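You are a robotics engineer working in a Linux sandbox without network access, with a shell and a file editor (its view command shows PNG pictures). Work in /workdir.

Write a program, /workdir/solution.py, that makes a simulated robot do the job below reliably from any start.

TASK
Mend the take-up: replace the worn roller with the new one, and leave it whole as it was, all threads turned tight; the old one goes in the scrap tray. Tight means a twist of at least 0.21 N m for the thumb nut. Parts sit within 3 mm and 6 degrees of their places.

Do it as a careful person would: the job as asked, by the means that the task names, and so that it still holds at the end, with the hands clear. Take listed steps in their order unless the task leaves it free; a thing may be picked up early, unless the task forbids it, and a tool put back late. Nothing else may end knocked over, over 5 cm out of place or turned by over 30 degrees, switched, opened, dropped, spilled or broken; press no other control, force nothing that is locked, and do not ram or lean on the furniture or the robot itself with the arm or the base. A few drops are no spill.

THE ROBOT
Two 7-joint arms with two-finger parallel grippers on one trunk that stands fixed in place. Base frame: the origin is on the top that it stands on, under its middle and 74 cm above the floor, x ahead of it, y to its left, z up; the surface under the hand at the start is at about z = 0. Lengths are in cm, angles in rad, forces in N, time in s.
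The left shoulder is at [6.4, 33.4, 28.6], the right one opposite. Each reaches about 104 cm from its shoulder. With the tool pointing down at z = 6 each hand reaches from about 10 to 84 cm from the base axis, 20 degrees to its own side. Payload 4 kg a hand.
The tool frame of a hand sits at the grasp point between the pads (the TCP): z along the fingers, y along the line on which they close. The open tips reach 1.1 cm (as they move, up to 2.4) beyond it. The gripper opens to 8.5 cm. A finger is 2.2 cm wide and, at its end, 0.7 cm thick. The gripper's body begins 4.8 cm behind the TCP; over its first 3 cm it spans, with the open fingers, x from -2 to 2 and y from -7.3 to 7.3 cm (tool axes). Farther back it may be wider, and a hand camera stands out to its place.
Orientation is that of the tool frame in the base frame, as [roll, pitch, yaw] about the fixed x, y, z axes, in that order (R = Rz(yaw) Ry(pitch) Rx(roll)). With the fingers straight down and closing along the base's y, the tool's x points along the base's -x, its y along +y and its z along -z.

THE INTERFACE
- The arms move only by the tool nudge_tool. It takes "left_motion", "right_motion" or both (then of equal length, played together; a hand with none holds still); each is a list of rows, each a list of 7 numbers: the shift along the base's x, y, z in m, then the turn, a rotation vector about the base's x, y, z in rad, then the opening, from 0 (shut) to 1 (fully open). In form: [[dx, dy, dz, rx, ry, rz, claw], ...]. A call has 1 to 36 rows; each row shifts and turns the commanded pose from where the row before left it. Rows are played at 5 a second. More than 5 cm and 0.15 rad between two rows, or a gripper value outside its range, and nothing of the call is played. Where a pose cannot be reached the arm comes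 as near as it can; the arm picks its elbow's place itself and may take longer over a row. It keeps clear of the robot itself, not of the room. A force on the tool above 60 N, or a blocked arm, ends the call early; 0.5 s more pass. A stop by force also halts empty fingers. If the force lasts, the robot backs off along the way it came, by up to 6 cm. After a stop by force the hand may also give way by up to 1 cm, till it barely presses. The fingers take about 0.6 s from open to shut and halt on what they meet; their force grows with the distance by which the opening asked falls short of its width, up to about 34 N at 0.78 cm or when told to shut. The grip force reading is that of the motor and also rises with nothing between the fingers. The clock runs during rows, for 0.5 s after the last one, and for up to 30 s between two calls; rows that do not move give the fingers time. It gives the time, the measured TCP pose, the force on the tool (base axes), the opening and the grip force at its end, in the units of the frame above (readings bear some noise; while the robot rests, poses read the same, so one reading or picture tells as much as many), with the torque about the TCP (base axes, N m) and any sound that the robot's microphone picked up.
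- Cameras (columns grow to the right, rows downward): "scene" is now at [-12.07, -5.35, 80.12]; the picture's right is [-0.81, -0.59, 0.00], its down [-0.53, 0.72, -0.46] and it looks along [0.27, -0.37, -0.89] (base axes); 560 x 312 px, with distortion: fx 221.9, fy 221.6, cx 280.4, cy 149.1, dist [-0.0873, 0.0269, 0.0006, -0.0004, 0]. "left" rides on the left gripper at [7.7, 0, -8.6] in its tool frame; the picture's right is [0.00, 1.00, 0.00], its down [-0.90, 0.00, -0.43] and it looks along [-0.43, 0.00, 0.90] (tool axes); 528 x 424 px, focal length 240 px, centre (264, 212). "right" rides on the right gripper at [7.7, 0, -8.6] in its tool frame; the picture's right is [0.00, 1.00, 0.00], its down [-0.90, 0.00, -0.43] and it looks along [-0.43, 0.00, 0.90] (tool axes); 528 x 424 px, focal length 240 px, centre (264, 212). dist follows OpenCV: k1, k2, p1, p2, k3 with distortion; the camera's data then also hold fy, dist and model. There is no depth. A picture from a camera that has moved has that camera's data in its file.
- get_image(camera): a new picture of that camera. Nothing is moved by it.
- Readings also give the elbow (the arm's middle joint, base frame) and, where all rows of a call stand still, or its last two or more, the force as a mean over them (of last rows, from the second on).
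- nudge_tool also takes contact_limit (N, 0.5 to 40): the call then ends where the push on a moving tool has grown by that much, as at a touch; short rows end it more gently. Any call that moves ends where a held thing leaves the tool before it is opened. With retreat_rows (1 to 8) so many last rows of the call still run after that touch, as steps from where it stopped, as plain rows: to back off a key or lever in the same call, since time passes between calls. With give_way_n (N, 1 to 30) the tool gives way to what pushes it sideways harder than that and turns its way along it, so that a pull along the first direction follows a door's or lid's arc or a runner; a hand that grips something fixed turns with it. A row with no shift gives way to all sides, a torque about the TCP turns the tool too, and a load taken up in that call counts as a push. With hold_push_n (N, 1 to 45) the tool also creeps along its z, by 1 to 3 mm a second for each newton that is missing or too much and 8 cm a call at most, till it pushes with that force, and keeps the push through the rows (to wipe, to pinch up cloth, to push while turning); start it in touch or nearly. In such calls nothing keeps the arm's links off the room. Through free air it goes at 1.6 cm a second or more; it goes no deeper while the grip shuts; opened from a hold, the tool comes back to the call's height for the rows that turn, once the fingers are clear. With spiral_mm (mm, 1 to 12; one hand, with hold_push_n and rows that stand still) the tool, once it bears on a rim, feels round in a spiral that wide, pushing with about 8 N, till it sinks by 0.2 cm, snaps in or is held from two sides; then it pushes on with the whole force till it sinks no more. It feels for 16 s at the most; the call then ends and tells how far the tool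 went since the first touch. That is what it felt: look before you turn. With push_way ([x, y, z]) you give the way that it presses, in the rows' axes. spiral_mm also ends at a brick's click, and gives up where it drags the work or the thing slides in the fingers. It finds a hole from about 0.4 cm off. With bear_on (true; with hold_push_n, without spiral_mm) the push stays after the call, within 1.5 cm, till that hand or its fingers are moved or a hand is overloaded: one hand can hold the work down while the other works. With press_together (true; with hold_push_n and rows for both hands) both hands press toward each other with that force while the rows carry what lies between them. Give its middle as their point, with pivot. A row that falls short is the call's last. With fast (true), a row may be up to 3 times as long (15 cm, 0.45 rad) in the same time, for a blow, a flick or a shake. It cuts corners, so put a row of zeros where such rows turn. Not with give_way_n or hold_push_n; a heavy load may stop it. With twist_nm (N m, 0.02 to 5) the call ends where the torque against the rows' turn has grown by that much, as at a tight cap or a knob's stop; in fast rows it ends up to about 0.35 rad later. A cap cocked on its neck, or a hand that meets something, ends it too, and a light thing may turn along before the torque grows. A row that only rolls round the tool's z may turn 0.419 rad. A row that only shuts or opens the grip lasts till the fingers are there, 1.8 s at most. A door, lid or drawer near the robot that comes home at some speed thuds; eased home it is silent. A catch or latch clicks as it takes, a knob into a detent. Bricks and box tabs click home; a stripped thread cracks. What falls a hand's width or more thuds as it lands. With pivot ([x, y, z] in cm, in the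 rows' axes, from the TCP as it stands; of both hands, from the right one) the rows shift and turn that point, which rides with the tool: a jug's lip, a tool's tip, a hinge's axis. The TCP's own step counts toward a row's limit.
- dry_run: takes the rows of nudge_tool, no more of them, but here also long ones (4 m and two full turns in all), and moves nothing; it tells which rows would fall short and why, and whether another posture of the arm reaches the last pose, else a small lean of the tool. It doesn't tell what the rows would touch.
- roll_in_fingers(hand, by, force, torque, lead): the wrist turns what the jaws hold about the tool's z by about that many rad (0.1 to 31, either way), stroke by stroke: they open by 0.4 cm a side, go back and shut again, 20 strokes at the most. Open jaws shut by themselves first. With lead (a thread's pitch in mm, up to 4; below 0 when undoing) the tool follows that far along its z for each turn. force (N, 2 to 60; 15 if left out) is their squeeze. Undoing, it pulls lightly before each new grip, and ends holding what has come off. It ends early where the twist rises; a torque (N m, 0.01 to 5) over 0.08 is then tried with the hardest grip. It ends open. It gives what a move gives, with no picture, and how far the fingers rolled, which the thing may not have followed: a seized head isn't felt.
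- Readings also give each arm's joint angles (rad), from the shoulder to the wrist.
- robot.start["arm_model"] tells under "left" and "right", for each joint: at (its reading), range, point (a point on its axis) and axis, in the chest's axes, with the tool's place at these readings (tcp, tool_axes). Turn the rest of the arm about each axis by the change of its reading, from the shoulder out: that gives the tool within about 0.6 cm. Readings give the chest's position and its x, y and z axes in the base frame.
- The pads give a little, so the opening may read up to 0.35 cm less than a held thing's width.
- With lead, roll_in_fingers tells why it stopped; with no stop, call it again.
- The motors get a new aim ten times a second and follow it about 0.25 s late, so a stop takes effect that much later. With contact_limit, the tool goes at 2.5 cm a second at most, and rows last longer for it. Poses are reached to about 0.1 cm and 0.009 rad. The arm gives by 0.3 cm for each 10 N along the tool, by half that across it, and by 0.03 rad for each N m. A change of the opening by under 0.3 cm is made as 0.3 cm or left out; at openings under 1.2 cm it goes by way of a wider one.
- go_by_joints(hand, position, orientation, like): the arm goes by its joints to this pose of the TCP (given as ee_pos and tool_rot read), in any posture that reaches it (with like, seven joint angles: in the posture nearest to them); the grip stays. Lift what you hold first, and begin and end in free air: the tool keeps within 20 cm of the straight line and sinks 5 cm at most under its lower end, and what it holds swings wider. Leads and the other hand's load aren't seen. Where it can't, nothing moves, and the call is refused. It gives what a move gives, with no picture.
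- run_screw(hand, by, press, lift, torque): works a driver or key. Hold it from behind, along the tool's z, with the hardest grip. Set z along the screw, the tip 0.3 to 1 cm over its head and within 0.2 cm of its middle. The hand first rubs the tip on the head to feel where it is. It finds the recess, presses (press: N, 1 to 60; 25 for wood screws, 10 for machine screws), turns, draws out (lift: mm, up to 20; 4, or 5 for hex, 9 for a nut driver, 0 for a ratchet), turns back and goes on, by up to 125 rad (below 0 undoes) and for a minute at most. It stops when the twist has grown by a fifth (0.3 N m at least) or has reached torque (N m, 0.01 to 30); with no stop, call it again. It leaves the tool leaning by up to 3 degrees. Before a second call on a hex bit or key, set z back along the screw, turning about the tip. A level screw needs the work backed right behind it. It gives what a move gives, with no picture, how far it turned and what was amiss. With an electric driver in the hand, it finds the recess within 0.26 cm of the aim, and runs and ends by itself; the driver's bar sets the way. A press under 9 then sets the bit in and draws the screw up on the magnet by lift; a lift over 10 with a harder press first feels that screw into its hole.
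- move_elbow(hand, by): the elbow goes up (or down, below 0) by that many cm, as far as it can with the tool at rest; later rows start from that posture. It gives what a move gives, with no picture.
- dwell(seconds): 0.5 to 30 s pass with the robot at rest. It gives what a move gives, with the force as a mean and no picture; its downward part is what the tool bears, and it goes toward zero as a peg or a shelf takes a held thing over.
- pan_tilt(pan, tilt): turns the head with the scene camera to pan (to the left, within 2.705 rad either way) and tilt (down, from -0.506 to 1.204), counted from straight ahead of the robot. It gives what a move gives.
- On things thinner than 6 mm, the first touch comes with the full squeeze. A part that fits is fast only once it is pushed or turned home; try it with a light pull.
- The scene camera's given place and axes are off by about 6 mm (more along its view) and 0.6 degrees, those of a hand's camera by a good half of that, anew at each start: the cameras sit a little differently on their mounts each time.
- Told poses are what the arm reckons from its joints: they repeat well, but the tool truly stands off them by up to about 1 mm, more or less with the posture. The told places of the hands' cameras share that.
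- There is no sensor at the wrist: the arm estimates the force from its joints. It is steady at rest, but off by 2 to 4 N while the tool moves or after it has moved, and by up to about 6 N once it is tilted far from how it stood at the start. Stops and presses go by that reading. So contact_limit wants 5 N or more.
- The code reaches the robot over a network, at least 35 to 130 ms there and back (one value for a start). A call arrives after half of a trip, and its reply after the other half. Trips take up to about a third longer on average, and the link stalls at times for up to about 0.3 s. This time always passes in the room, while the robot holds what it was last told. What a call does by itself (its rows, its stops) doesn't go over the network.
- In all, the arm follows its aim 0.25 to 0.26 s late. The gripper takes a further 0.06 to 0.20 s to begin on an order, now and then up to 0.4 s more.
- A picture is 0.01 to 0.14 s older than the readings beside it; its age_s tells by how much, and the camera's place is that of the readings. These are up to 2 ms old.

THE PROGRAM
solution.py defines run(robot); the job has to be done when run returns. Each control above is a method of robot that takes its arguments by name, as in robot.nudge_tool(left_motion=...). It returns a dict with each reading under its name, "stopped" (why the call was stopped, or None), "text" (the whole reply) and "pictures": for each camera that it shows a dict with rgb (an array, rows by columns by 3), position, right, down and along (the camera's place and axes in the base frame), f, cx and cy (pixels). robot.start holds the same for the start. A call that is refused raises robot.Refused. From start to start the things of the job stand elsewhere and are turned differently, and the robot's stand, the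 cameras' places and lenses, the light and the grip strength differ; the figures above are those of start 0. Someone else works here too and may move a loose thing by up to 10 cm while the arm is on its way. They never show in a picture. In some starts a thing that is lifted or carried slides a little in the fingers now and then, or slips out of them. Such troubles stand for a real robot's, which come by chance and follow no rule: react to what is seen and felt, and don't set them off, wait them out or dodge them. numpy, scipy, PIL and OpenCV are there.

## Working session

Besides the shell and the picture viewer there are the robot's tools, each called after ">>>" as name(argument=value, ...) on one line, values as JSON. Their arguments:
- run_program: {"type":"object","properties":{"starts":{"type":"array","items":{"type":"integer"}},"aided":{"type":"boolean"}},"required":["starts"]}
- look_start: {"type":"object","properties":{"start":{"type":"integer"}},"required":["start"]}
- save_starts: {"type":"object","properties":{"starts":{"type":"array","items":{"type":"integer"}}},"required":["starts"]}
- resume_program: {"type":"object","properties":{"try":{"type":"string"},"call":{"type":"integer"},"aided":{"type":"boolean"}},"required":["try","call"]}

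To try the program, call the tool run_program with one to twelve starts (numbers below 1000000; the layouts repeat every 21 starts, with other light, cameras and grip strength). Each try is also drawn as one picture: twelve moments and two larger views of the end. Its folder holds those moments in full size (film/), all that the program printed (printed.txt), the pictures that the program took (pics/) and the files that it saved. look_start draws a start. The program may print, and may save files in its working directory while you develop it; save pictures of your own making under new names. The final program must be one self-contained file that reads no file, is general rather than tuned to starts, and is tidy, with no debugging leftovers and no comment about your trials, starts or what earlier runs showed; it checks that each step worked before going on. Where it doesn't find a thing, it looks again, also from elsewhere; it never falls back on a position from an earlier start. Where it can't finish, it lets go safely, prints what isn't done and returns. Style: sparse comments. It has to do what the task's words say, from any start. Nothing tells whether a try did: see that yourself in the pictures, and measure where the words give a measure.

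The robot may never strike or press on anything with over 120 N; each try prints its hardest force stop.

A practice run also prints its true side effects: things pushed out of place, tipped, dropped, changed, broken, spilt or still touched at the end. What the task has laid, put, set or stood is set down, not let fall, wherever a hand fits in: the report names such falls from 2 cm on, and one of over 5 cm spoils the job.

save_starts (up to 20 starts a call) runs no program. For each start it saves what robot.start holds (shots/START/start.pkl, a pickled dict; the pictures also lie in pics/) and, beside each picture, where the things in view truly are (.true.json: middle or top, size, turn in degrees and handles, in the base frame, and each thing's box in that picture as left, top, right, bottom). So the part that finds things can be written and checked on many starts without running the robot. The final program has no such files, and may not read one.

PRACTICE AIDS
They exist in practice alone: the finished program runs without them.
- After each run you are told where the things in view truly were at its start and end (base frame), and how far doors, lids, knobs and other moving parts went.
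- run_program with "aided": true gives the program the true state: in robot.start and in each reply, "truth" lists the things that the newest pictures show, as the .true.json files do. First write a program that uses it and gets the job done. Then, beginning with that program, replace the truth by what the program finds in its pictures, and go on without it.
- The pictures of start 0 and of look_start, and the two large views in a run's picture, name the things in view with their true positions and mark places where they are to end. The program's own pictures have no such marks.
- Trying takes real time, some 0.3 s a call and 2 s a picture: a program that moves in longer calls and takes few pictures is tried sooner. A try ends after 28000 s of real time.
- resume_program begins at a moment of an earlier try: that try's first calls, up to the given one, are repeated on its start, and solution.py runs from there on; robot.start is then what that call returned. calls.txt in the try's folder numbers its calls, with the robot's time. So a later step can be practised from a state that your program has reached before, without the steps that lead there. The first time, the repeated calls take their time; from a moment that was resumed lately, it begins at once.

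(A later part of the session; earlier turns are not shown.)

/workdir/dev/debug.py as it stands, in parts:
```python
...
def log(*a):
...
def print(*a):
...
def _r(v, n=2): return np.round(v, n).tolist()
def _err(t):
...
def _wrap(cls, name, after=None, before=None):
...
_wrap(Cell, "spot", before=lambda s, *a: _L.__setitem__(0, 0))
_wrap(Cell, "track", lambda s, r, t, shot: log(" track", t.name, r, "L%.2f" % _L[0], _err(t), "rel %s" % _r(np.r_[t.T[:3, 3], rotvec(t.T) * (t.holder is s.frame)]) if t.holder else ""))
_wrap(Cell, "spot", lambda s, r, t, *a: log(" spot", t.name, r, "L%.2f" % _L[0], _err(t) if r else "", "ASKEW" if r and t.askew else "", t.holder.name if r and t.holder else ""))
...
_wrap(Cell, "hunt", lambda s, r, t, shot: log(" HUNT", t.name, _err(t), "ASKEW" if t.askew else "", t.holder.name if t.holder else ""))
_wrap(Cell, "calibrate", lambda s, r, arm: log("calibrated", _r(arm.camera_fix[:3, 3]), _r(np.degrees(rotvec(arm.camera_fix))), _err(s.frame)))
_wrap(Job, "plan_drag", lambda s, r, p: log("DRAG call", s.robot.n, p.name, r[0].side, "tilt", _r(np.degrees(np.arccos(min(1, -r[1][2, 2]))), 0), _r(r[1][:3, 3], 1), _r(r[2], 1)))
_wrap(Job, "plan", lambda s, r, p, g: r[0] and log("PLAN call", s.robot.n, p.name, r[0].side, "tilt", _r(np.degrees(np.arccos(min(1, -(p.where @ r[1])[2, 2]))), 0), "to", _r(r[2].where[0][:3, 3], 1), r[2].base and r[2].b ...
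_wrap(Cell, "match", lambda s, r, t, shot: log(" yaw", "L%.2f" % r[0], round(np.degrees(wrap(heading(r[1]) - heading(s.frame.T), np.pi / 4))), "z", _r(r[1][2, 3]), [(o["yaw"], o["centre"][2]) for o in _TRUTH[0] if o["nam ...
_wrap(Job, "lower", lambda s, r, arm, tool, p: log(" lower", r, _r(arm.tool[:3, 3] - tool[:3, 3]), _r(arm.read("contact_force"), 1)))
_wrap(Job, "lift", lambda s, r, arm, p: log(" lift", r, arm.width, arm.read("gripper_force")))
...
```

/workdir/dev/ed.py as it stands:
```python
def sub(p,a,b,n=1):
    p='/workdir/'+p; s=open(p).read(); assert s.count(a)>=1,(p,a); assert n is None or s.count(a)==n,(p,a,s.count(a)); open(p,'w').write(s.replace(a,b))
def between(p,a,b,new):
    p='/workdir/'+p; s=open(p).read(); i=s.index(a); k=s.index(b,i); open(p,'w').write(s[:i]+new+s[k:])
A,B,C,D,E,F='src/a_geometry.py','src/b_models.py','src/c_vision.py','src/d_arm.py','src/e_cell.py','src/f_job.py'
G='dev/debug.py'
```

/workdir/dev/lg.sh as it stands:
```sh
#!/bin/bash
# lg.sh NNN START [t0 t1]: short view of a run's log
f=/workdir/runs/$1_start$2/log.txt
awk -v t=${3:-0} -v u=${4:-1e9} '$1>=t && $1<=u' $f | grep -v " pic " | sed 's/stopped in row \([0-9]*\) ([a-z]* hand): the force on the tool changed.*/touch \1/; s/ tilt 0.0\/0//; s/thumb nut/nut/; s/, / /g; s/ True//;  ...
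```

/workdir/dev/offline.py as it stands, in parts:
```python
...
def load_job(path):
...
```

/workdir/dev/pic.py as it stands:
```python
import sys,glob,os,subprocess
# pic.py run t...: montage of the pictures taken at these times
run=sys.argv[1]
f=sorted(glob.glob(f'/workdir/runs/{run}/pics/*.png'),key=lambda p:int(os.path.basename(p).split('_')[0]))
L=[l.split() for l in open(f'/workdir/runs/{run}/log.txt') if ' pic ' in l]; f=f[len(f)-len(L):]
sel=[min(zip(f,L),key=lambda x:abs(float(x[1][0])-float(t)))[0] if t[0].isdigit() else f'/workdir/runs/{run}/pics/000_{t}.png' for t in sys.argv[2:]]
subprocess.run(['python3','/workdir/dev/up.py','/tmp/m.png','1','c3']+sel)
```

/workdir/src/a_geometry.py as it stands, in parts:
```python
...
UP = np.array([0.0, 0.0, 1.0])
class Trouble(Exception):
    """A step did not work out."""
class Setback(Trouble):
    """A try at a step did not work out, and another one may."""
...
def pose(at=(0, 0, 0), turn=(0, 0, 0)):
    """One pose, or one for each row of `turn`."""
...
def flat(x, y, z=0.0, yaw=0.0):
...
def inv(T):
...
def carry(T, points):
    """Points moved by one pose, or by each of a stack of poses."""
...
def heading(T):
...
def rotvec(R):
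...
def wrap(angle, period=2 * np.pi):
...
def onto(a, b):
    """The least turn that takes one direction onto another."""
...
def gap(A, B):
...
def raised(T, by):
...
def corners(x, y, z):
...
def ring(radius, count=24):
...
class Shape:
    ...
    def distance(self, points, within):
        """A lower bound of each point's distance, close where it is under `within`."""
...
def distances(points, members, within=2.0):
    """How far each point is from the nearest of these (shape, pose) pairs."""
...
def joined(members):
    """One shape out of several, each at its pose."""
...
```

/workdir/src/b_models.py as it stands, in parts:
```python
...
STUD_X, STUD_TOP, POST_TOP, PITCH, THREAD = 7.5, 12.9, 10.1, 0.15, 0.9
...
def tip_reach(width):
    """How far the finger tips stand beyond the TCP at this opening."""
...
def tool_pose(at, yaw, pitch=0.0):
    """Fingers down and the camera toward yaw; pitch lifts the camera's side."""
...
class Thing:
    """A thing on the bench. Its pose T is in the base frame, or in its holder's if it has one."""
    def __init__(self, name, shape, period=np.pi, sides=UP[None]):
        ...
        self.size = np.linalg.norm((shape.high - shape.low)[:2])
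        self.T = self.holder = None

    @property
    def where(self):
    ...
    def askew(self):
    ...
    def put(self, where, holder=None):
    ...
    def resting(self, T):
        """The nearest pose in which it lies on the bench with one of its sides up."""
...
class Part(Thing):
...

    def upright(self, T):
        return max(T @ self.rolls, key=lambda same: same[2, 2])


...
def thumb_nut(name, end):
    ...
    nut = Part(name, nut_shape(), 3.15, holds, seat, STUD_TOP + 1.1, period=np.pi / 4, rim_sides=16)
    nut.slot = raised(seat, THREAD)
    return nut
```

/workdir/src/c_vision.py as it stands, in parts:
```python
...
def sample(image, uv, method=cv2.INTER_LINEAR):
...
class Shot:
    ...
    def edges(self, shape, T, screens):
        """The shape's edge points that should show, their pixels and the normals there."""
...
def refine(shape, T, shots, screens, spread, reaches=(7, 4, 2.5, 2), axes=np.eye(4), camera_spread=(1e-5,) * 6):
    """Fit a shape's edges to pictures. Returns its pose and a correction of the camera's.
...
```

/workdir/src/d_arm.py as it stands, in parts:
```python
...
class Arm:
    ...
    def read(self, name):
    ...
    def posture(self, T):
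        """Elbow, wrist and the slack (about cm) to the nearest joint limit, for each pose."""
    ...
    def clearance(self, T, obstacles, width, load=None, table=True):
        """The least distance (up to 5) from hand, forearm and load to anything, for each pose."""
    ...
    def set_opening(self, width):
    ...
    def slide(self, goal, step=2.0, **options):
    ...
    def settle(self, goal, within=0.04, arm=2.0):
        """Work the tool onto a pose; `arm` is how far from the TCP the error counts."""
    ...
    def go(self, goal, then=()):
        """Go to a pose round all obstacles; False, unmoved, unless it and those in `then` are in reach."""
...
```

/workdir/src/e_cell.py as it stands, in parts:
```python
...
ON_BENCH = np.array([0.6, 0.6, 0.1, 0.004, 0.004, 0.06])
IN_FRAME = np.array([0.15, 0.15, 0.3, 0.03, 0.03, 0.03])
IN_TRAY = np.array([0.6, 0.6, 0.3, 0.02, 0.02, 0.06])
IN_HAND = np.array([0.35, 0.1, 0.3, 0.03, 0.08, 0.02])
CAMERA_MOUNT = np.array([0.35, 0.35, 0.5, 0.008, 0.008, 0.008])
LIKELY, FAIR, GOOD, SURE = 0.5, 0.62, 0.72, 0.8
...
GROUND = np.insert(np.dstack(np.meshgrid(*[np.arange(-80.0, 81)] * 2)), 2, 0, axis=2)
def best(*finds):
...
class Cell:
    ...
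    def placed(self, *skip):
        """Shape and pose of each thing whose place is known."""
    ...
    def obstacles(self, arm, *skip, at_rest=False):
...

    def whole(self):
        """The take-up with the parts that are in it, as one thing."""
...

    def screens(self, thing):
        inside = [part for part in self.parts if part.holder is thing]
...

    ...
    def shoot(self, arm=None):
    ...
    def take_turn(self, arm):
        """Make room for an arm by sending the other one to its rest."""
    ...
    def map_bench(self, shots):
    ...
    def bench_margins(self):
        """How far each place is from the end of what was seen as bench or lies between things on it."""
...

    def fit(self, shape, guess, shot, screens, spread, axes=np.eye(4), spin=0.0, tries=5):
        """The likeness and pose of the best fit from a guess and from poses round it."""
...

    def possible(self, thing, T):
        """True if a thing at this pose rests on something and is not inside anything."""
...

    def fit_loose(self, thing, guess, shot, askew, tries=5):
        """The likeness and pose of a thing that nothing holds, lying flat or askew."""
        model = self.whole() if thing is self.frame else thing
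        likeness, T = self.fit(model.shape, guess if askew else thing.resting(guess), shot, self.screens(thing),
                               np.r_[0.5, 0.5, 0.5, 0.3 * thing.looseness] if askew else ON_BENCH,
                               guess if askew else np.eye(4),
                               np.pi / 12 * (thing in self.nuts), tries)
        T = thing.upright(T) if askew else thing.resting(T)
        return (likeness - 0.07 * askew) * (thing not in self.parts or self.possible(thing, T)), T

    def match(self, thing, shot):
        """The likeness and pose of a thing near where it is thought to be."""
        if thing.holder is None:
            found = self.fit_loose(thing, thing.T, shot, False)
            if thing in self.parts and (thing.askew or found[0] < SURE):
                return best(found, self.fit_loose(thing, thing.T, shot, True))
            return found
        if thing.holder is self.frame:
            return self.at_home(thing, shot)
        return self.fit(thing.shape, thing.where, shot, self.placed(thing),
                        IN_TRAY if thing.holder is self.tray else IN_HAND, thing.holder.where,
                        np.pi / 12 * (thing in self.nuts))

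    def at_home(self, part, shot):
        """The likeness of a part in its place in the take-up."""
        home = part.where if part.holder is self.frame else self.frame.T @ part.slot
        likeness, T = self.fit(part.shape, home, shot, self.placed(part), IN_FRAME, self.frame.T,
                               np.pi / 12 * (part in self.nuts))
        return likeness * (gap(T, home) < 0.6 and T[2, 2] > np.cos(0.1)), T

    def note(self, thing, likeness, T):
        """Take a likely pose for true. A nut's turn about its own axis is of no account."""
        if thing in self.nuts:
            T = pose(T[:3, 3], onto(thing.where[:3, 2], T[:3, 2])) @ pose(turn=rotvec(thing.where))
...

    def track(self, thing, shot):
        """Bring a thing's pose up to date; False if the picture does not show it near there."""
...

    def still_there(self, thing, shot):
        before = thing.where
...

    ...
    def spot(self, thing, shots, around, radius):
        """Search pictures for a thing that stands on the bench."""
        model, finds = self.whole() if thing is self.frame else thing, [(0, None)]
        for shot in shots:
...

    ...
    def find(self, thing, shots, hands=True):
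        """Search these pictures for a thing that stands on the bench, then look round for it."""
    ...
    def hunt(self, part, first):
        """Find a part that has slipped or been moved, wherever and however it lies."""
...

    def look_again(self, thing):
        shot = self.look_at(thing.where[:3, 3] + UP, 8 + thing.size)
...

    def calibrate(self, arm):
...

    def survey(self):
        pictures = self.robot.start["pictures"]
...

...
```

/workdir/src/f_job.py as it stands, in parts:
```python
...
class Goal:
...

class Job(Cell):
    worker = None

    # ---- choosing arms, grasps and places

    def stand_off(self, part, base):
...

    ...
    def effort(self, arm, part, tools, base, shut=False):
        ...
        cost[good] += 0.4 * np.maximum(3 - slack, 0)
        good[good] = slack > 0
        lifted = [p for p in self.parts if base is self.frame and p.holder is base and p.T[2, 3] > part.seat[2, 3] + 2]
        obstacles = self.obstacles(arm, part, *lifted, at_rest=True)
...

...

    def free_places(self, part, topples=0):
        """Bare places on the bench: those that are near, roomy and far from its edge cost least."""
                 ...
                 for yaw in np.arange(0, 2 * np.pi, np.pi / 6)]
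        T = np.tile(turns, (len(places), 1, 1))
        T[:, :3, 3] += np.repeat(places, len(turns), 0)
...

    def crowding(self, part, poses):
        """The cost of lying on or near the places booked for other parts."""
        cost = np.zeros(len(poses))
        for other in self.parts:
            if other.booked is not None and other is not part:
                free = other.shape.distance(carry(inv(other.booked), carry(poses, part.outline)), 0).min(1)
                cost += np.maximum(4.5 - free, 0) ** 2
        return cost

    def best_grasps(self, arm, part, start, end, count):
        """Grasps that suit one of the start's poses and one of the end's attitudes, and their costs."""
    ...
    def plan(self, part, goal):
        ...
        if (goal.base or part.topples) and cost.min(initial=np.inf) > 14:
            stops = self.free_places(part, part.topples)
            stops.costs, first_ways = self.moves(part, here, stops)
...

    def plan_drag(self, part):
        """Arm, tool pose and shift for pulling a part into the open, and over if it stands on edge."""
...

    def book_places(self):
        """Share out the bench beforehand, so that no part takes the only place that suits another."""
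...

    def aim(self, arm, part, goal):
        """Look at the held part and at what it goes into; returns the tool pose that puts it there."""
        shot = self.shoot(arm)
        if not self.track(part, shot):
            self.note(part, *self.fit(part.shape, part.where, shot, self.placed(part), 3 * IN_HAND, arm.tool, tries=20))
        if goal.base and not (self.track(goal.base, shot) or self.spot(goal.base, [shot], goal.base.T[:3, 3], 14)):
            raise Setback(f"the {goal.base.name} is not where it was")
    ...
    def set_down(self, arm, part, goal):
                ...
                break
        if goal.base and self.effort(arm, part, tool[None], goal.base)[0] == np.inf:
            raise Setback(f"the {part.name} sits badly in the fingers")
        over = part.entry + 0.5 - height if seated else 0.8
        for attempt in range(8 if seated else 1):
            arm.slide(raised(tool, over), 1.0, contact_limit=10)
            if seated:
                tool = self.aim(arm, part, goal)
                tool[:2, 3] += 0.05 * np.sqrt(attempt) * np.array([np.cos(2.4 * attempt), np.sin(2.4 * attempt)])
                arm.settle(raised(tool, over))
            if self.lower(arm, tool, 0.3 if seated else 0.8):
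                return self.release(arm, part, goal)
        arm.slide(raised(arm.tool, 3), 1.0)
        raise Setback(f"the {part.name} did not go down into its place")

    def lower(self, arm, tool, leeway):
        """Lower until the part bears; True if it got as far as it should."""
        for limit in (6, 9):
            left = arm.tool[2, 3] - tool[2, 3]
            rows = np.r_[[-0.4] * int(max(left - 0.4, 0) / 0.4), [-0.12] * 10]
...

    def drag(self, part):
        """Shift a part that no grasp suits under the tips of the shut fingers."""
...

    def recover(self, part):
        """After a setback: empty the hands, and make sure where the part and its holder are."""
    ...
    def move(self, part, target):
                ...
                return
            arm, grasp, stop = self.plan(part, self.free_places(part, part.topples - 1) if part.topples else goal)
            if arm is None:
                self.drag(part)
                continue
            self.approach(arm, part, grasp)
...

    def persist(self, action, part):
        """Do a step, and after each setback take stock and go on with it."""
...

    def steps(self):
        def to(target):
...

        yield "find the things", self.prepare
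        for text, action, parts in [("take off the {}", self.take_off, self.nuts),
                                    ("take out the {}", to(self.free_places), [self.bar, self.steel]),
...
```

View /tmp/m.png

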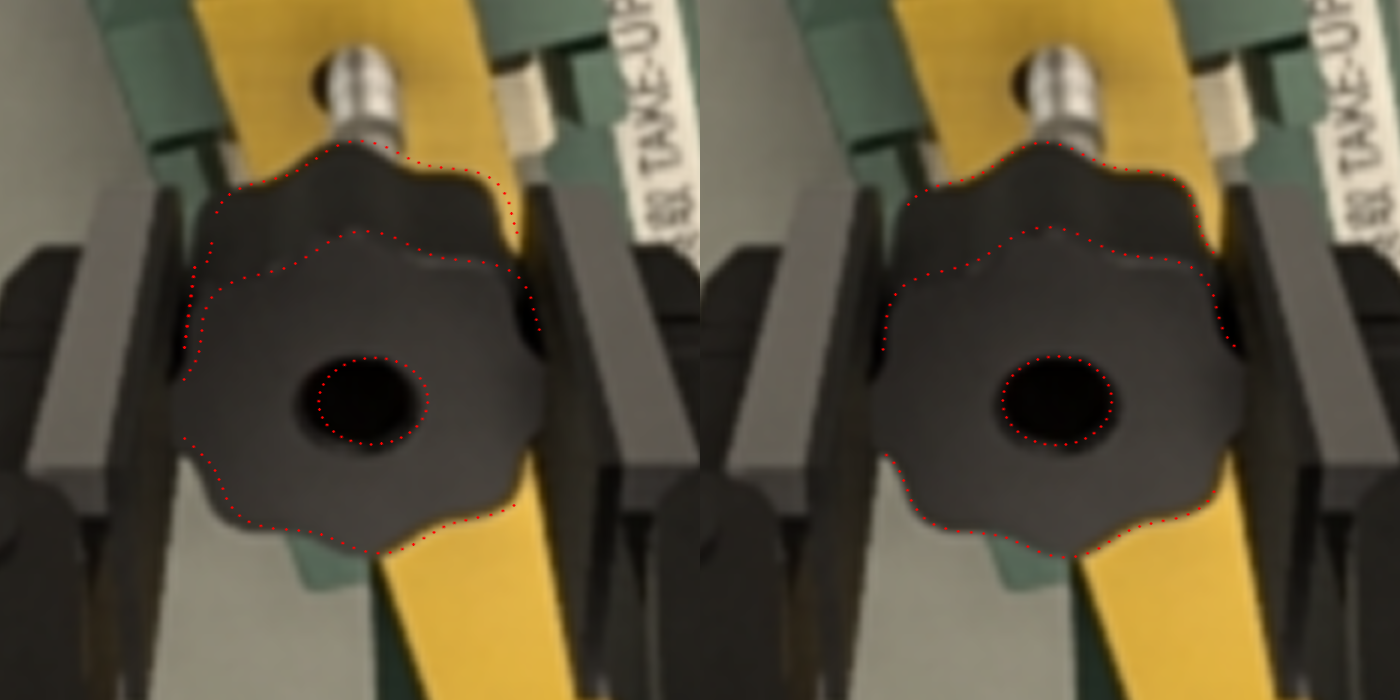

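```bash
cd /workdir && export OMP_NUM_THREADS=1 OPENBLAS_NUM_THREADS=1; cat > /tmp/t1.py <<'EOF'
exec(open('/workdir/dev/offline.py').read())
j=load_job('/workdir/runs/032_start23/trouble253.pkl'); arm=j.arms[1]; part=j.worn
tool=(j.in_tray(part).where@inv(part.T)); back=pose(-8*UP)
print(arm.posture(tool)[2].round(2),arm.posture(tool@back)[2].round(2),j.leaning(arm,part,tool,j.tray).round(1),arm.clearance(tool,j.obstacles(arm,part,at_rest=True),5.95,table=False).round(2))
j=load_job('/workdir/runs/032_start33/trouble275.pkl'); part=j.new; part.T=flat(26.3,9,2.1,heading(part.T))
for t in j.things: print(t.name,t.where[:3,3].round(1),np.degrees(heading(t.where)).round())
print(j.room(part)(carry(part.T,part.bulk)).min())
EOF
python3 /tmp/t1.py; dev/lg.sh 032 33 648 720 | cut -c1-170; for w in "roller" "bar"; do grep -h "track.*$w.*rel" runs/032_start*/log.txt | awk '{n=gsub(/,/,",")} /rel \[[^]]*\]$/' | grep -v "0.0, 0.0, 0.0\]\|3.14\]" | grep -o "L0\.[0-9]*" | sort | uniq -c | tr '\n' ' ' | tr -s ' '; echo; done; python3 dev/pic.py 032_start33 630 648.4 665
```

```text
[-0.09  0.16  0.38  0.63 -0.54 -0.31] [4.76 5.02 5.65 5.92 3.92 4.16] [0. 0. 0. 0. 0. 0.] [0.93 0.93 0.93 0.93 0.93 0.93]
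leaflet [45.8 -8.1 -0. ] -52.0
take-up [ 14.1 -17.9  -0. ] 148.0
scrap tray [ 47.  -38.7  -0. ] 135.0
new roller [26.3  9.   2.1] -150.0
worn roller [ 47.  -38.6   2.5] 135.0
steel roller [22.1 -8.   2.1] -30.0
bridge bar [ 28.  -30.    0.6] 30.0
first thumb nut [ 32.1 -18.    1.1] -150.0
second thumb nut [ -2.1 -14.1   1.1] -180.0
1.4474474294149715
 648.4  track new roller L0.92 at [25.9 8.9 2.1] err [-0.29 0.01 0.01] yaw 0.3 
 653.0 call 292 touch 17
 665.3  traces ['0.93 [25.0 9.0 2.0] 1.0' '0.93 [25.0 9.0 2.0] 1.0' '0.93 [25.0 9.0 2.0] 1.0']
 675.8  traces ['0.90 [25.0 9.0 2.0] 1.0' '0.90 [25.0 9.0 2.0] 1.0' '0.90 [25.0 9.0 2.0] 1.0']
 675.8  HUNT new roller at [25.0 9.2 2.1] err [-0.21 -0.16 0.01] yaw -0.2  
 675.8 PLAN call 302 new roller right tilt 34.0 to [20.0 10.0 2.1] None 
 689.2  track new roller L0.93 at [25.3 9.5 2.1] err [0.14 0.13 0.01] yaw -0.3 
 694.5  track new roller L0.93 at [25.3 9.5 2.1] err [0.12 0.12 0.01] yaw -0.2 
 702.2  lift 3.8 38.5
 704.9  track new roller L0.93 at [19.9 10.1 4.7] err [0.13 0.19 0.11] yaw 0.2 tilt 0.3/0 rel [0.12 -0.04 1.61]
 706.6 call 321 touch 7
 708.5  lower [0.06 -0.01 0.15] [-1.1 -1.5 -3.4]
 712.5  track new roller L0.94 at [20.0 10.0 2.1] err [0.14 0.13 0.01] yaw -0.1 
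 712.5 PLAN call 325 new roller left tilt 0.0 to [14.1 -17.9 3.7] take-up 
 1 L0.39 1 L0.47 1 L0.52 1 L0.53 1 L0.65 1 L0.66 3 L0.72 1 L0.73 3 L0.76 1 L0.77 3 L0.79 4 L0.80 6 L0.82 3 L0.83 4 L0.84 7 L0.85 6 L0.86 6 L0.87 12 L0.88 3 L0.89 2 L0.90 2 L0.91 1 L0.92 3 L0.93 
 1 L0.89 1 L0.91 1 L0.92 2 L0.93 6 L0.94 4 L0.95 6 L0.96 4 L0.97 8 L0.98 
```

View /tmp/m.png

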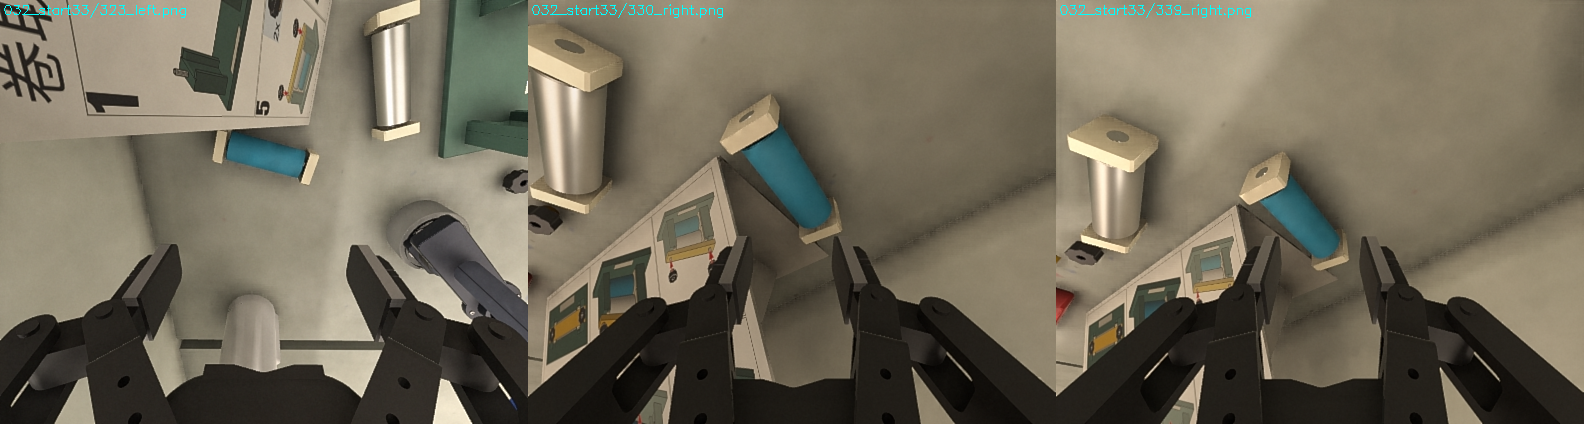

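```bash
cd /workdir && cat dev/t_tumble.py dev/par.sh; cat dev/t_plan.py | head -50
```

```text
src=open('/workdir/dev/t_plan.py').read(); exec(src[:src.index("if __name__")])
def body(j,out):
    rng=np.random.default_rng(st)
    n=j.nuts[0]
    j.worn.put(j.in_tray(j.worn).where[0],j.tray); j.new.T,j.new.holder=j.new.seat,j.frame
    for k in range(4):
        while True:
            xy=j.frame.T[:2,3]+rng.normal(0,11,2); side=k%2
            T=flat(*xy,1.55 if side else 1.1,rng.uniform(0,7))@pose(turn=(np.pi/2 if side else np.pi,0,0))@flat(0,0,0,rng.uniform(0,7))
            if j.room(n)(carry(T,n.bulk)).min()>0.3 and sample(j.bench_margins(),(xy-GROUND[0,0,:2])[None,None])[0,0]>2: break
        n.put(T); out.append('| %s r%.1f'%('side' if side else 'up',j.room(n)(carry(T,n.bulk)).min()))
        try: j.persist(lambda p:j.move(p,j.in_frame),n)
        except Exception as e: out.append('FAIL %s %s'%(str(e)[:12],np.round(xy)))
for st in map(int,sys.argv[1:]): simulate(st,body=body)
#!/bin/bash
# par.sh script args...: the args split over two processes
export OMP_NUM_THREADS=1 OPENBLAS_NUM_THREADS=1; s=$1; shift; a=(); b=(); i=0
for x in "$@"; do if (( i++ % 2 )); then b+=($x); else a+=($x); fi; done
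python3 $s "${a[@]}" > /tmp/pa.txt 2>&1 & python3 $s "${b[@]}" > /tmp/pb.txt 2>&1; wait; cat /tmp/pa.txt /tmp/pb.txt | sort -s -n -k1,1
exec(open('/workdir/dev/offline.py').read())
import builtins
def simulate(st,tweak=None,body=None):
    t0=time.time(); j=true_job(st); R=j.robot; j.reading=dict(j.reading); out=[]
    j.map_bench(start_shots(st).values())
    if tweak: tweak(j)
    def nudge_tool(**k):
        for arm in j.arms:
            rows=k.get(arm.side+'_motion')
            if rows is None: continue
            T=arm.tool
            for r in rows: T[:3,3]+=np.array(r[:3])*100; T[:3,:3]=pose(turn=r[3:6])[:3,:3]@T[:3,:3]
            w=rows[-1][6]*8.5
            if w==0: w=min(j.parts,key=lambda p:gap(p.where,T)).width
            j.reading.update({arm.side+'_ee_pos':T[:3,3],arm.side+'_tool_rot':Rotation.from_matrix(T[:3,:3]).as_euler('xyz'),arm.side+'_gripper_width':w,arm.side+'_elbow':arm.posture(T[None])[0][0],'stopped':None,'text':''})
        return j.reading
    R.nudge_tool=nudge_tool; R.dry_run=lambda **k:{'text':'every row is in reach'}; R.Refused=ValueError
    j.shoot=lambda arm=None:None; j.recover=lambda p:[j.put_aside(a) if a.load else j.withdraw(a) for a in j.arms]; j.match=lambda t,s:(1.0,t.where); j.lower=lambda arm,tool,p:arm.slide(tool)
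    im=np.full((440,400,3),255,np.uint8); px=lambda P:np.c_[(50-P[:,1])*3.5,(75-P[:,0])*3.5].astype(np.int32)
    m=j.bench_margins(); im[cv2.remap(m,*np.float32(np.meshgrid(np.arange(400),np.arange(440))[::-1]*np.array(-1/3.5)+np.array([75+80,50+80])[:,None,None]),cv2.INTER_NEAREST)>0]=(200,230,200)
    def draw(sh,T,col): cv2.polylines(im,[cv2.convexHull(px(carry(T,sh.corners[carry(T,sh.corners)[:,2]<15])))],True,col,1)
    for sh,T in j.fixtures+j.placed(*j.parts[1:]): draw(sh,T,(0,0,0))
    tilt=lambda T:round(np.degrees(np.arccos(min(1,-T[2,2]))))
    lift,release,take=j.lift,j.release,j.take_nut
    def lift2(arm,p): out.append(f'{p.name[:3]}{arm.side[0].upper()}{tilt(arm.tool)}'); return lift(arm,p)
    def release2(arm,p,g):
        out[-1]+=f'/{tilt(arm.tool)}'; release(arm,p,g)
        if g.base is not j.frame: draw(p.shape,p.where,{'wor':(0,80,160),'new':(255,0,0),'bri':(0,200,220),'ste':(120,120,120)}.get(p.name[:3],(255,0,255)))
    def take2(n,s): r=take(n,s); out.append('%d'%np.degrees(r)); return r
    pd=j.plan_drag; j.find=lambda *a:None
    def pd2(p): r=pd(p); out.append(f'drag{r[0].side[0].upper()}{tilt(r[1])}'); return r
    j.plan_drag=pd2
    j.lift,j.release,j.take_nut=lift2,release2,take2
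    globals()['print']=lambda *a:out.append('['+a[0][14:]+']')
    try:
        j.take_turn(j.worker)
        if body: body(j,out)
        else:
            j.book_places(); out.append(''.join('B' if p.booked is not None else '-' for p in j.parts[1:]))
            for name,f in list(j.steps())[1:]: f()
        [j.stand_down(a) for a in j.arms]
    except Trouble as e: out.append('FAIL '+str(e))
    cv2.putText(im,str(st),(5,20),0,0.7,(0,0,255),2); cv2.imwrite(f'/tmp/plan{st}.png',im[:400]); builtins.print(st,*out,'%.0fs'%(time.time()-t0),flush=True)
    globals()['print']=builtins.print
    return j
if __name__=='__main__':
    for st in map(int,sys.argv[1:]): simulate(st)
```

```bash
cd /workdir && grep "track.*roller.*rel" runs/032_start*/log.txt | grep "L0\.[3-6]" | sed 's/runs.032_//; s/.log.txt//' | cut -c1-200; grep "track" runs/032_start*/log.txt | grep -v roller | grep -v start23 | grep "L0\.[3-6]" | sed 's/runs.032_//; s/.log.txt//' | cut -c1-200
```

```text
start24: 494.5  track worn roller False L0.39 at [47.2, -38.9, 7.1] err [0.35, -0.24, 0.0] yaw -0.4 tilt 0.3/0 rel [0.06, 0.0, 1.3, -0.0, -0.0, 0.0]
start25: 489.4  track worn roller True L0.65 at [47.3, -38.7, 6.6] err [0.31, 0.13, -0.55] yaw 0.6 tilt 1.0/0 rel [-0.18, 0.28, 1.76, 0.0, -0.0, -0.0]
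start25: 533.8  track new roller True L0.52 at [26.2, 4.1, 4.4] err [0.16, 0.2, -0.18] yaw -0.3 tilt 6.2/0 rel [-0.04, 0.21, 1.44, -0.0, 0.0, -0.0]
start28: 518.8  track worn roller False L0.33 at [47.1, -39.0, 7.1] err [0.33, -0.44, 0.01] yaw -0.2 tilt 0.1/0 rel [0.01, 0.0, 1.35, -0.0, 0.0, 0.0]
start30: 475.1  track worn roller False L0.47 at [47.0, -38.7, 7.1] err [0.04, -0.08, 0.07] yaw 0.4 tilt 0.2/4 rel [-0.02, 0.0, 1.28, -0.0, 0.0, -0.0]
start30: 508.5  track new roller True L0.53 at [28.0, -41.9, 4.5] err [-0.14, 0.11, -0.1] yaw 0.1 tilt 1.2/0 rel [0.06, -0.08, 1.33, 0.0, -0.0, -0.0]
start31: 504.6  track worn roller False L0.41 at [47.3, -39.0, 7.1] err [-0.5, 0.56, 0.27] yaw 0.6 tilt 0.1/11 rel [-0.0, 0.0, 1.29, -0.0, 0.0, 0.0]
start32: 472.0  track worn roller True L0.66 at [47.6, -38.3, 6.8] err [0.2, 0.09, -0.28] yaw 0.9 tilt 0.1/0 rel [-0.02, 0.25, 1.53, 0.0, -0.0, -0.0]
start27: 345.2  track second thumb nut True L0.62 at [-2.1, -18.1, 3.7] err [-0.22, -0.11, 0.25] yaw -16.3 tilt 24.4/1 rel [0.12, -0.05, 1.63, -0.0, 0.0, -0.0]
start31: 702.2  track second thumb nut True L0.65 at [12.8, -10.6, 14.6] err [0.15, -0.2, -0.05] yaw -12.5 tilt 1.5/1 rel [0.13, -0.07, 1.75, 0.0, -0.0, -0.0]
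```

```bash
cd /workdir && ls runs/032_start26; tail -22 runs/032_start26/calls.txt | cut -c1-200; grep -h " yaw L" runs/032_start*/log.txt | awk '{print $6}' | sort -n | awk '{a[NR]=$1} END{print a[1],a[int(NR*0.05)],a[int(NR/2)],a[int(NR*0.95)],a[NR],NR}'; grep -h "heard" runs/032_start*/log.txt | sed 's/.*heard/heard/' | sort | uniq -c; grep -il "torque\|twist" dev/*.py; cat dev/meas.py | head -30
```

```text
calls.txt
film
film.png
log.txt
pics
printed.txt
solution.py
state0.pkl
state1.pkl
state10.pkl
state2.pkl
state3.pkl
state4.pkl
state5.pkl
state6.pkl
state7.pkl
state8.pkl
state9.pkl
truth.jsonl
541 1058.8 s nudge_tool
542 1060.8 s nudge_tool
543 1063.6 s nudge_tool
544 1064.7 s dwell
545 1064.8 s get_image
546 1067.1 s nudge_tool
547 1068.9 s nudge_tool
548 1070.0 s dwell
549 1070.1 s get_image
550 1072.5 s nudge_tool
551 1074.5 s nudge_tool
552 1075.6 s dwell
553 1075.8 s get_image
554 1078.0 s nudge_tool
555 1080.7 s nudge_tool
556 1081.8 s dwell
557 1081.9 s get_image
558 1084.0 s nudge_tool
559 1084.1 s dry_run
560 1087.9 s nudge_tool
561 1088.0 s dry_run
562 1089.2 s nudge_tool
12.28 12.3 12.42 12.49 12.76 76
dev/e4.py
dev/lib0.py
import json,numpy as np
def cam(f):
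    d=json.load(open(f)); return np.array(d['position']),np.array([d['right'],d['down'],d['along']]).T,d['f']
p,R,f=cam('runs/012_start0/pics/170_right.json')
def bp(X,Y,y,off=0):
    u=528-(X-off)/1.5; v=424-Y/1.5
    d=R@np.array([(u-264)/f,(v-212)/f,1]); t=(y-p[1])/d[1]; return (p+t*d-[24.99,-15.05,29.91]).round(1)
for n,q,y in [('tip',(362,241),-18.7),('cam',(440,94),-16),('cam',(466,106),-16),('cam',(453,129),-16),('cam',(429,117),-16),('plate',(305,86),-17),('plate',(308,136),-17),('plate',(334,136),-15),('body',(402,108),-15),('body',(328,108),-15)]: print(n,bp(*q,y))
for n,q in [('tipL',(1120,238)),('tipR',(1193,238)),('kL',(1097,190)),('kR',(1219,190)),('k2L',(1094,135)),('k2R',(1221,135)),('b',(1118,90)),('b',(1194,90))]: print(n,bp(*q,-15.5,792))
p0=np.array([24.99,-15.05,29.91])
for n,q,y in [('base',(188,415),0),('base',(222,395),0),('plate',(140,355),0),('plate',(268,345),-2),('plate',(268,362),-2),('pole',(195,335),0),('pole',(222,335),0),('pole',(130,165),0),('pole',(158,165),0)]: print(n,bp(*q,y)+p0)
```

```bash
cd /workdir && python3 - <<'EOF'
exec(open('dev/ed.py').read())
# spins
sub(B,'''        self.T = self.holder = None

''','''        self.spins = np.eye(4)[None]
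        self.T = self.holder = None

''')
sub(B,'''    nut.slot = raised(seat, THREAD)
''','''    nut.slot, nut.spins = raised(seat, THREAD), pose(turn=corners((0,), (0,), np.arange(6) * nut.period / 6))
''')
between(E,'    def fit(self, shape, guess','    def possible','''    def fit(self, thing, guess, shot, screens, spread, axes=np.eye(4), tries=5):
        """The likeness and pose of the best fit from a guess and from poses round it."""
        found, middle = (0.0, guess), pose(guess[:3, 3], rotvec(axes))
        for i in range(tries):
            off = self.rng.normal(0, spread) * (i > 0)
            for start in middle @ pose(off[:3], off[3:]) @ inv(middle) @ guess @ thing.spins:
                T = refine(thing.shape, start, [shot], screens, spread, axes=axes)[0]
                found = best(found, (shot.likeness(thing.shape, T, screens), T))
            if found[0] > SURE:
                break
        return found

''')
between(E,'    def fit_loose(self','    def note(self','''    def fit_loose(self, thing, guess, shot, askew, tries=5):
        """The likeness and pose of a thing that nothing holds, lying flat or askew."""
        model, screens = self.model(thing), self.screens(thing)
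        if askew:
            likeness, T = self.fit(model, guess, shot, screens, np.r_[0.5, 0.5, 0.5, 0.3 * thing.looseness], guess, tries)
        else:
            likeness, T = self.fit(model, thing.resting(guess), shot, screens, ON_BENCH, tries=tries)
        T = thing.upright(T) if askew else thing.resting(T)
        return (likeness - 0.07 * askew) * (thing not in self.parts or self.possible(thing, T)), T

    def match(self, thing, shot):
        """The likeness and pose of a thing near where it is thought to be."""
        if thing.holder is self.frame:
            return self.at_home(thing, shot)
        if thing.holder is None:
            found = self.fit_loose(thing, thing.T, shot, False)
            if thing in self.parts and (thing.askew or found[0] < SURE):
                return best(found, self.fit_loose(thing, thing.T, shot, True))
            return found
        fit = functools.partial(self.fit, thing, thing.where, shot, self.placed(thing), axes=thing.holder.where)
        found = fit(IN_TRAY if thing.holder is self.tray else IN_HAND)
        if found[0] < SURE:
            likeness, T = fit(3 * IN_HAND, tries=12)
            return best(found, (likeness - 0.05, T))
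        return found

    def at_home(self, part, shot):
        """The likeness and pose of a part in its place in the take-up."""
        home = part.where if part.holder is self.frame else self.frame.T @ part.slot
        likeness, T = self.fit(part, home, shot, self.placed(part), IN_FRAME, self.frame.T)
        return likeness * (gap(T, home) < 0.6 and T[2, 2] > np.cos(0.1)), T

''')
between(E,'    def note(self','    def still_there','''    def track(self, thing, shot, least=LIKELY):
        """Bring a thing's pose up to date; False if the picture does not show it near there."""
        likeness, T = self.match(thing, shot)
        if thing in self.nuts:  # its turn about its own axis is of no account
            T = pose(T[:3, 3], onto(thing.where[:3, 2], T[:3, 2])) @ pose(turn=rotvec(thing.where))
        if likeness > least and thing.holder is not self.frame:
            thing.put(T, thing.holder)
        return likeness > least

''')
between(E,'    def whole(self):','    def screens','''    def model(self, thing):
        """What to look for: the take-up goes with the parts that are in it."""
        if thing is not self.frame:
            return thing
        members = [(part.shape, part.T) for part in self.parts if part.holder is thing]
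        return Thing(thing.name, joined([(thing.shape, np.eye(4))] + members))

''')
sub(E,"model, finds = self.whole() if thing is self.frame else thing, [(0, None)]","model, finds = self.model(thing), [(0, None)]")
between(E,'    def look_again(self','    def survey','''    def calibrate(self, arm, thing):
        """Learn how a hand's camera sits on its mount from views round a thing; True if they agree."""
        shape, shots, yaws = self.model(thing).shape, [], []
        self.take_turn(arm)
        for _ in range(4):
            views = self.views(arm, carry(thing.T, (shape.low + shape.high) / 2), 15)
            views = [T for T in views if all(abs(wrap(heading(T) - yaw)) > 1.1 for yaw in yaws)]
            views.sort(key=lambda T: 9 * (1 + T[2, 2]) + 0.2 * abs(wrap(heading(T) - heading(arm.tool))))
            if not any(arm.go(view) for view in views[:4]):
                break
            shot = self.shoot(arm)
            if not self.spot(thing, [shot], thing.T[:3, 3], 4):
                self.find(thing, [shot])
                return False
            shots.append(shot)
            yaws.append(heading(arm.tool))
        if len(shots) < 2:
            return False
        screens = self.screens(thing)
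        thing.T, fix = refine(shape, thing.T, shots, screens, (1, 1, 0.03, 0.001, 0.001, 0.1),
                              (12, 9, 6, 4, 3, 2, 2), camera_spread=CAMERA_MOUNT)
        arm.camera_fix = arm.camera_fix @ fix
        for shot in shots:
            shot.camera = shot.camera @ fix
        for other in (self.leaflet, self.new):
            self.track(other, max(shots, key=lambda s: len(s.edges(other.shape, other.T, self.screens(other))[0])))
        self.map_bench(shots)
        return min(shot.likeness(shape, thing.T, screens) for shot in shots) > LIKELY

''')
# job
sub(F,"good[good] = slack > 0\n","good[good] = slack + 0.35 * (part is arm.load) > 0\n")
between(F,'    def free_places(self','        T = np.tile(turns','''    def free_places(self, part, attitudes=None):
        """Bare places on the bench: those that are near, roomy and far from its edge cost least."""
        margins, room = self.bench_margins(), self.room(part)
        places = GROUND[::2, ::2][margins[::2, ::2] > 4]
        places = places[(room(places + UP) > 3) & (np.linalg.norm(places - self.frame.T[:3, 3], axis=1) < 42)]
        turns = [flat(0, 0, 0, yaw) @ rest for rest in attitudes or [part.rest] for yaw in np.arange(12) * np.pi / 6]
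''')
sub(B,'''    def upright(self, T):''','''    def lying(self, topples):
        return [rest for rest in self.attitudes if round(1 - rest[2, 2]) == topples]

    def upright(self, T):''')
sub(F,"stops = self.free_places(part, part.topples)","stops = self.free_places(part, part.lying(part.topples))")
sub(F,'''            arm, grasp, stop = self.plan(part, self.free_places(part, part.topples - 1) if part.topples else goal)
            if arm is None:
                self.drag(part)
''','''            if part.topples:
                goal = self.free_places(part, part.lying(part.topples - 1))
            arm, grasp, stop = self.plan(part, goal)
            if arm is None:
                self.push(part)
''')
between(F,'    def crowding(self','    def best_grasps','''    def crowding(self, part, poses):
        """The cost of lying on or near the places that are booked for other parts or proved to be taken."""
        booked = [(other.shape, other.booked) for other in self.parts if other.booked is not None and other is not part]
        free = [shape.distance(carry(inv(T), carry(poses, part.outline)), 0).min(1) for shape, T in booked + self.taken]
        return sum(np.maximum(4.5 - room, 0) ** 2 for room in free)

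''')
sub(F,'''class Job(Cell):
    worker = None
''','''class Job(Cell):
    def __init__(self, robot):
        super().__init__(robot)
        self.worker, self.taken = None, []
''')
between(F,'    def plan_drag(self','    def book_places','''    def plan_push(self, part):
        """Arm, tool pose and stroke for pushing a part into the open, and over if it stands on edge."""
        middle, bulk = part.where[:3, 3], carry(part.where, part.bulk)
        room, margins = self.room(part), self.bench_margins()
        height = max(bulk[np.linalg.norm((bulk - middle)[:, :2], axis=1) < 3.1, 2].max() - 1, 0.5)
        tools = np.array([tool_pose(height * UP, yaw, pitch) @ pose(-tip_reach(0) * UP)
                          for yaw in np.arange(16) * np.pi / 8 for pitch in (0, -0.3, 0.3, -0.6, 0.6, -0.9, 0.9)])
        options = [(-np.inf, None)]
        for way, length in itertools.product(np.insert(ring(1, 24), 2, 0, axis=1), (6, 3)):
            free = np.array([room(bulk + share * length * way).min() for share in (0, 0.3, 0.6, 1)])
            edge = sample(margins, (bulk + length * way - GROUND[0, 0])[None, :, :2]).min()
            cost = (0.12 * max(11 - edge, 0) ** 2 - free.sum() - 4 * abs(way @ part.where[:3, 2])
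                    + 20 * max(min(free[0], 0.5) - free.min(), 0))
            line = middle - np.arange(2, 11, 0.25)[:, None] * way
            behind = line[(distances(line, [(part.shape, part.where)]) > 1.9).argmax()]
            starts, stroke = flat(*behind[:2]) @ tools, (length + 1) * way
            for arm in self.arms:
                total = cost + sum(self.effort(arm, part, T, None, shut=True) for T in (starts, pose(stroke) @ starts))
                options.append((-total.min(), (arm, starts[total.argmin()], stroke)))
        plan = best(*options)[1]
        if plan is None or part.holder:
            raise Trouble(f"no arm can take the {part.name} where it has to go")
        return plan

''')
between(F,'    def drag(self','    def recover','''    def push(self, part):
        """Shove a part that no grasp suits with the tips of the shut fingers."""
        arm, tool, stroke = self.plan_push(part)
        back = pose(-8 * UP)
        self.take_turn(arm)
        arm.set_opening(0)
        if not arm.go(tool @ back, [tool, pose(stroke) @ tool]):
            raise Setback(f"the {arm.side} arm cannot get at the {part.name}")
        if arm.slide(tool, 0.4, contact_limit=7):
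            arm.slide(pose(stroke) @ tool, 0.4, contact_limit=10)
        shift = (arm.tool - tool)[:3, 3] * (1, 1, 0)
        part.put(pose(0.85 * shift) @ part.where)
        arm.slide(pose(0.85 * shift) @ tool @ back, 1.0)
        self.hunt(part, self.shoot(arm))

    def put_aside(self, arm):
        """Set the held part down flat, or else as it hangs in an upright hand."""
        part = arm.load
        for _ in range(5):
            hanging = tool_pose((0, 0, 0), 0) @ part.T
            lowest = min(carry(hanging, part.shape.corners)[:, 2].min(), -tip_reach(part.width))
            for attitudes in part.lying(part.topples), [pose((hanging[2, 3] - lowest) * UP, rotvec(hanging))]:
                places = self.free_places(part, attitudes)
                cost = places.costs + self.effort(arm, part, places.poses @ inv(part.T), None)
                if cost.min(initial=np.inf) < np.inf:
                    break
            else:
                break
            try:
                return self.set_down(arm, part, Goal(places.poses[cost.argmin()]))
            except Setback:
                if not arm.load:
                    raise
        raise Trouble(f"there is no place to put the {part.name}")

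''')
between(F,'    def aim(self','        if goal.base and not (self.track','''    def aim(self, arm, part, goal):
        """Look at the held part and at what it goes into; returns the tool pose that puts it there."""
        shot = self.shoot(arm)
        if not self.track(part, shot, FAIR) and goal.base is self.frame:
            raise Setback(f"it does not show how the {part.name} sits in the fingers")
''')
between(F,'        if goal.base and self.effort(arm, part, tool[None]','    def lower','''        over = part.entry + 0.5 - height if seated else 0.8
        for attempt in range(6 if seated else 1):
            if goal.base and self.effort(arm, part, tool[None], goal.base)[0] == np.inf:
                raise Setback(f"the {part.name} sits badly in the fingers")
            arm.slide(raised(tool, over), 1.0, contact_limit=10)
            if seated:
                tool = self.aim(arm, part, goal)
                tool[:2, 3] += 0.05 * np.sqrt(attempt) * np.array([np.cos(2.4 * attempt), np.sin(2.4 * attempt)])
                arm.settle(raised(tool, over))
            if self.lower(arm, tool, 0.3 if seated else 0.8):
                return self.release(arm, part, goal)
            arm.slide(raised(tool, over + 0.5 + 2 * (not seated)), 1.0)
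        self.taken += [(part.shape, goal.where[0])] * (goal.base is None)
        raise Setback(f"the {part.name} did not go down into its place")

''')
between(F,'    def persist(self','    def steps','''    def persist(self, action, part=None):
        """Do a step, and after each setback take stock and go on with it."""
        for attempt in range(10):
            try:
                if part is None:
                    return action()
                if attempt:
                    self.recover(part)
                action(part)
                part.booked = None
                return None
            except Setback as setback:
                print(f"Trying again: {setback}.")
        raise Trouble("the step went wrong too often")

    def prepare(self):
        self.worker = max(self.arms, key=lambda arm: np.linalg.norm((arm.shoulder - self.frame.T[:3, 3])[:2]))
        if not self.calibrate(self.worker, self.frame):
            raise Setback("there is no clear view of the take-up")
        self.calibrate(self.other(self.worker), self.tray)
        self.book_places()

''')
sub(F,'''        yield "find the things", self.prepare
''','''        yield "find the things", self.survey
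        yield "take a close look at them", functools.partial(self.persist, self.prepare)
''')
sub(G,'lambda s, r, arm: log("calibrated", _r(arm.camera_fix[:3, 3]), _r(np.degrees(rotvec(arm.camera_fix))), _err(s.frame))','lambda s, r, arm, t: log("calibrated", r, arm.side, _r(arm.camera_fix[:3, 3]), _r(np.degrees(rotvec(arm.camera_fix))), _err(t))')
sub(G,'"plan_drag", lambda s, r, p: log("DRAG call"','"plan_push", lambda s, r, p: log("PUSH call"')
sub(G,'_wrap(Cell, "track", lambda s, r, t, shot:','_wrap(Cell, "track", lambda s, r, t, shot, *a:')
sub(G,'_wrap(Job, "lower"','''_wrap(Job, "turn_nut", lambda s, r, n, st: log(" twist", _r(s.worker.read("wrist_torque")[2], 3), _r(s.worker.read("gripper_force"), 0)) if r < 0.1 else None)
_wrap(Job, "swing_back", lambda s, r, n, st: log(" idle", _r(s.worker.read("wrist_torque")[2], 3)) if n.T[2, 3] - n.seat[2, 3] < 0.1 else None)
_wrap(Job, "lower"''')
sub('dev/t_plan.py','plan_drag','plan_push',2); sub('dev/t_plan.py',"j.find=lambda *a:None","j.hunt=lambda *a:None"); sub('dev/t_plan.py','[1:]: f()','[2:]: f()'); sub('dev/t_plan.py',"f'drag","f'push")
EOF
sed -i 's/DRAG/PUSH/' dev/t_spot.py; grep -n "whole\|look_again" src/*.py; cat dev/drop.py dev/resume.sh
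```

```text
src/f_job.py:359:        A stroke is a whole number of the nut's lobes and a half, so that it shows if the nut follows.


# ---- practice only: let go of loads in mid-carry
import sys as _sys
_DR = np.random.default_rng(_SEED)
_DROPS = {}
_play = Arm.play
def _drop_play(self, rows, **o):
    f = _sys._getframe(1); who = f.f_code.co_name; up = f.f_back.f_code.co_name
    p = _P if who == "go" else _P * 0.03 if (who, up) == ("slide", "lift") else 0
    if self.load and len(rows) > 3 and _DR.random() < p and _DROPS.get((self.load.name, _K[0]), 0) < _MAX:
        _DROPS[self.load.name, _K[0]] = _DROPS.get((self.load.name, _K[0]), 0) + 1
        k = int(_DR.integers(1, len(rows) - 1)); claw = (self.load.width + 1.5) / 8.5
        rows = rows[:k] + [r[:6] + [claw] for r in rows[k:k + 3]]
        part, self.load = self.load, None
        _play(self, rows, **o)
        self.load = part; log("DROP", part.name, who, k, "at", _r(part.where[:3, 3], 1))
        raise Setback(f"the {self.let_go().name} was dropped for practice")
    return _play(self, rows, **o)
Arm.play = _drop_play
_K = [0]
_wrap(Job, "persist", before=lambda *a: _K.__setitem__(0, _K[0] + 1))
_steps2 = Job.steps
Job.steps = lambda self: ((n, f) for n, f in _steps2(self) if not any(w in n for w in _SKIP))
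#!/bin/bash
# resume.sh runs/NNN_startS step [extra files]: build a debug solution that goes on from that step
cd /workdir; R=$1; K=$2; shift; shift
python3 - <<P
import base64,zlib,pickle
b=open('$R/state$K.pkl','rb').read()
open('/tmp/state.py','w').write('import base64 as _b, zlib as _z\n_STATE = _pickle.loads(_z.decompress(_b.b64decode(%r)))\n'%base64.b64encode(zlib.compress(b)))
print('resume at call',pickle.loads(b)['n'])
P
dev/build.sh dev/debug.py /tmp/state.py "$@"
```

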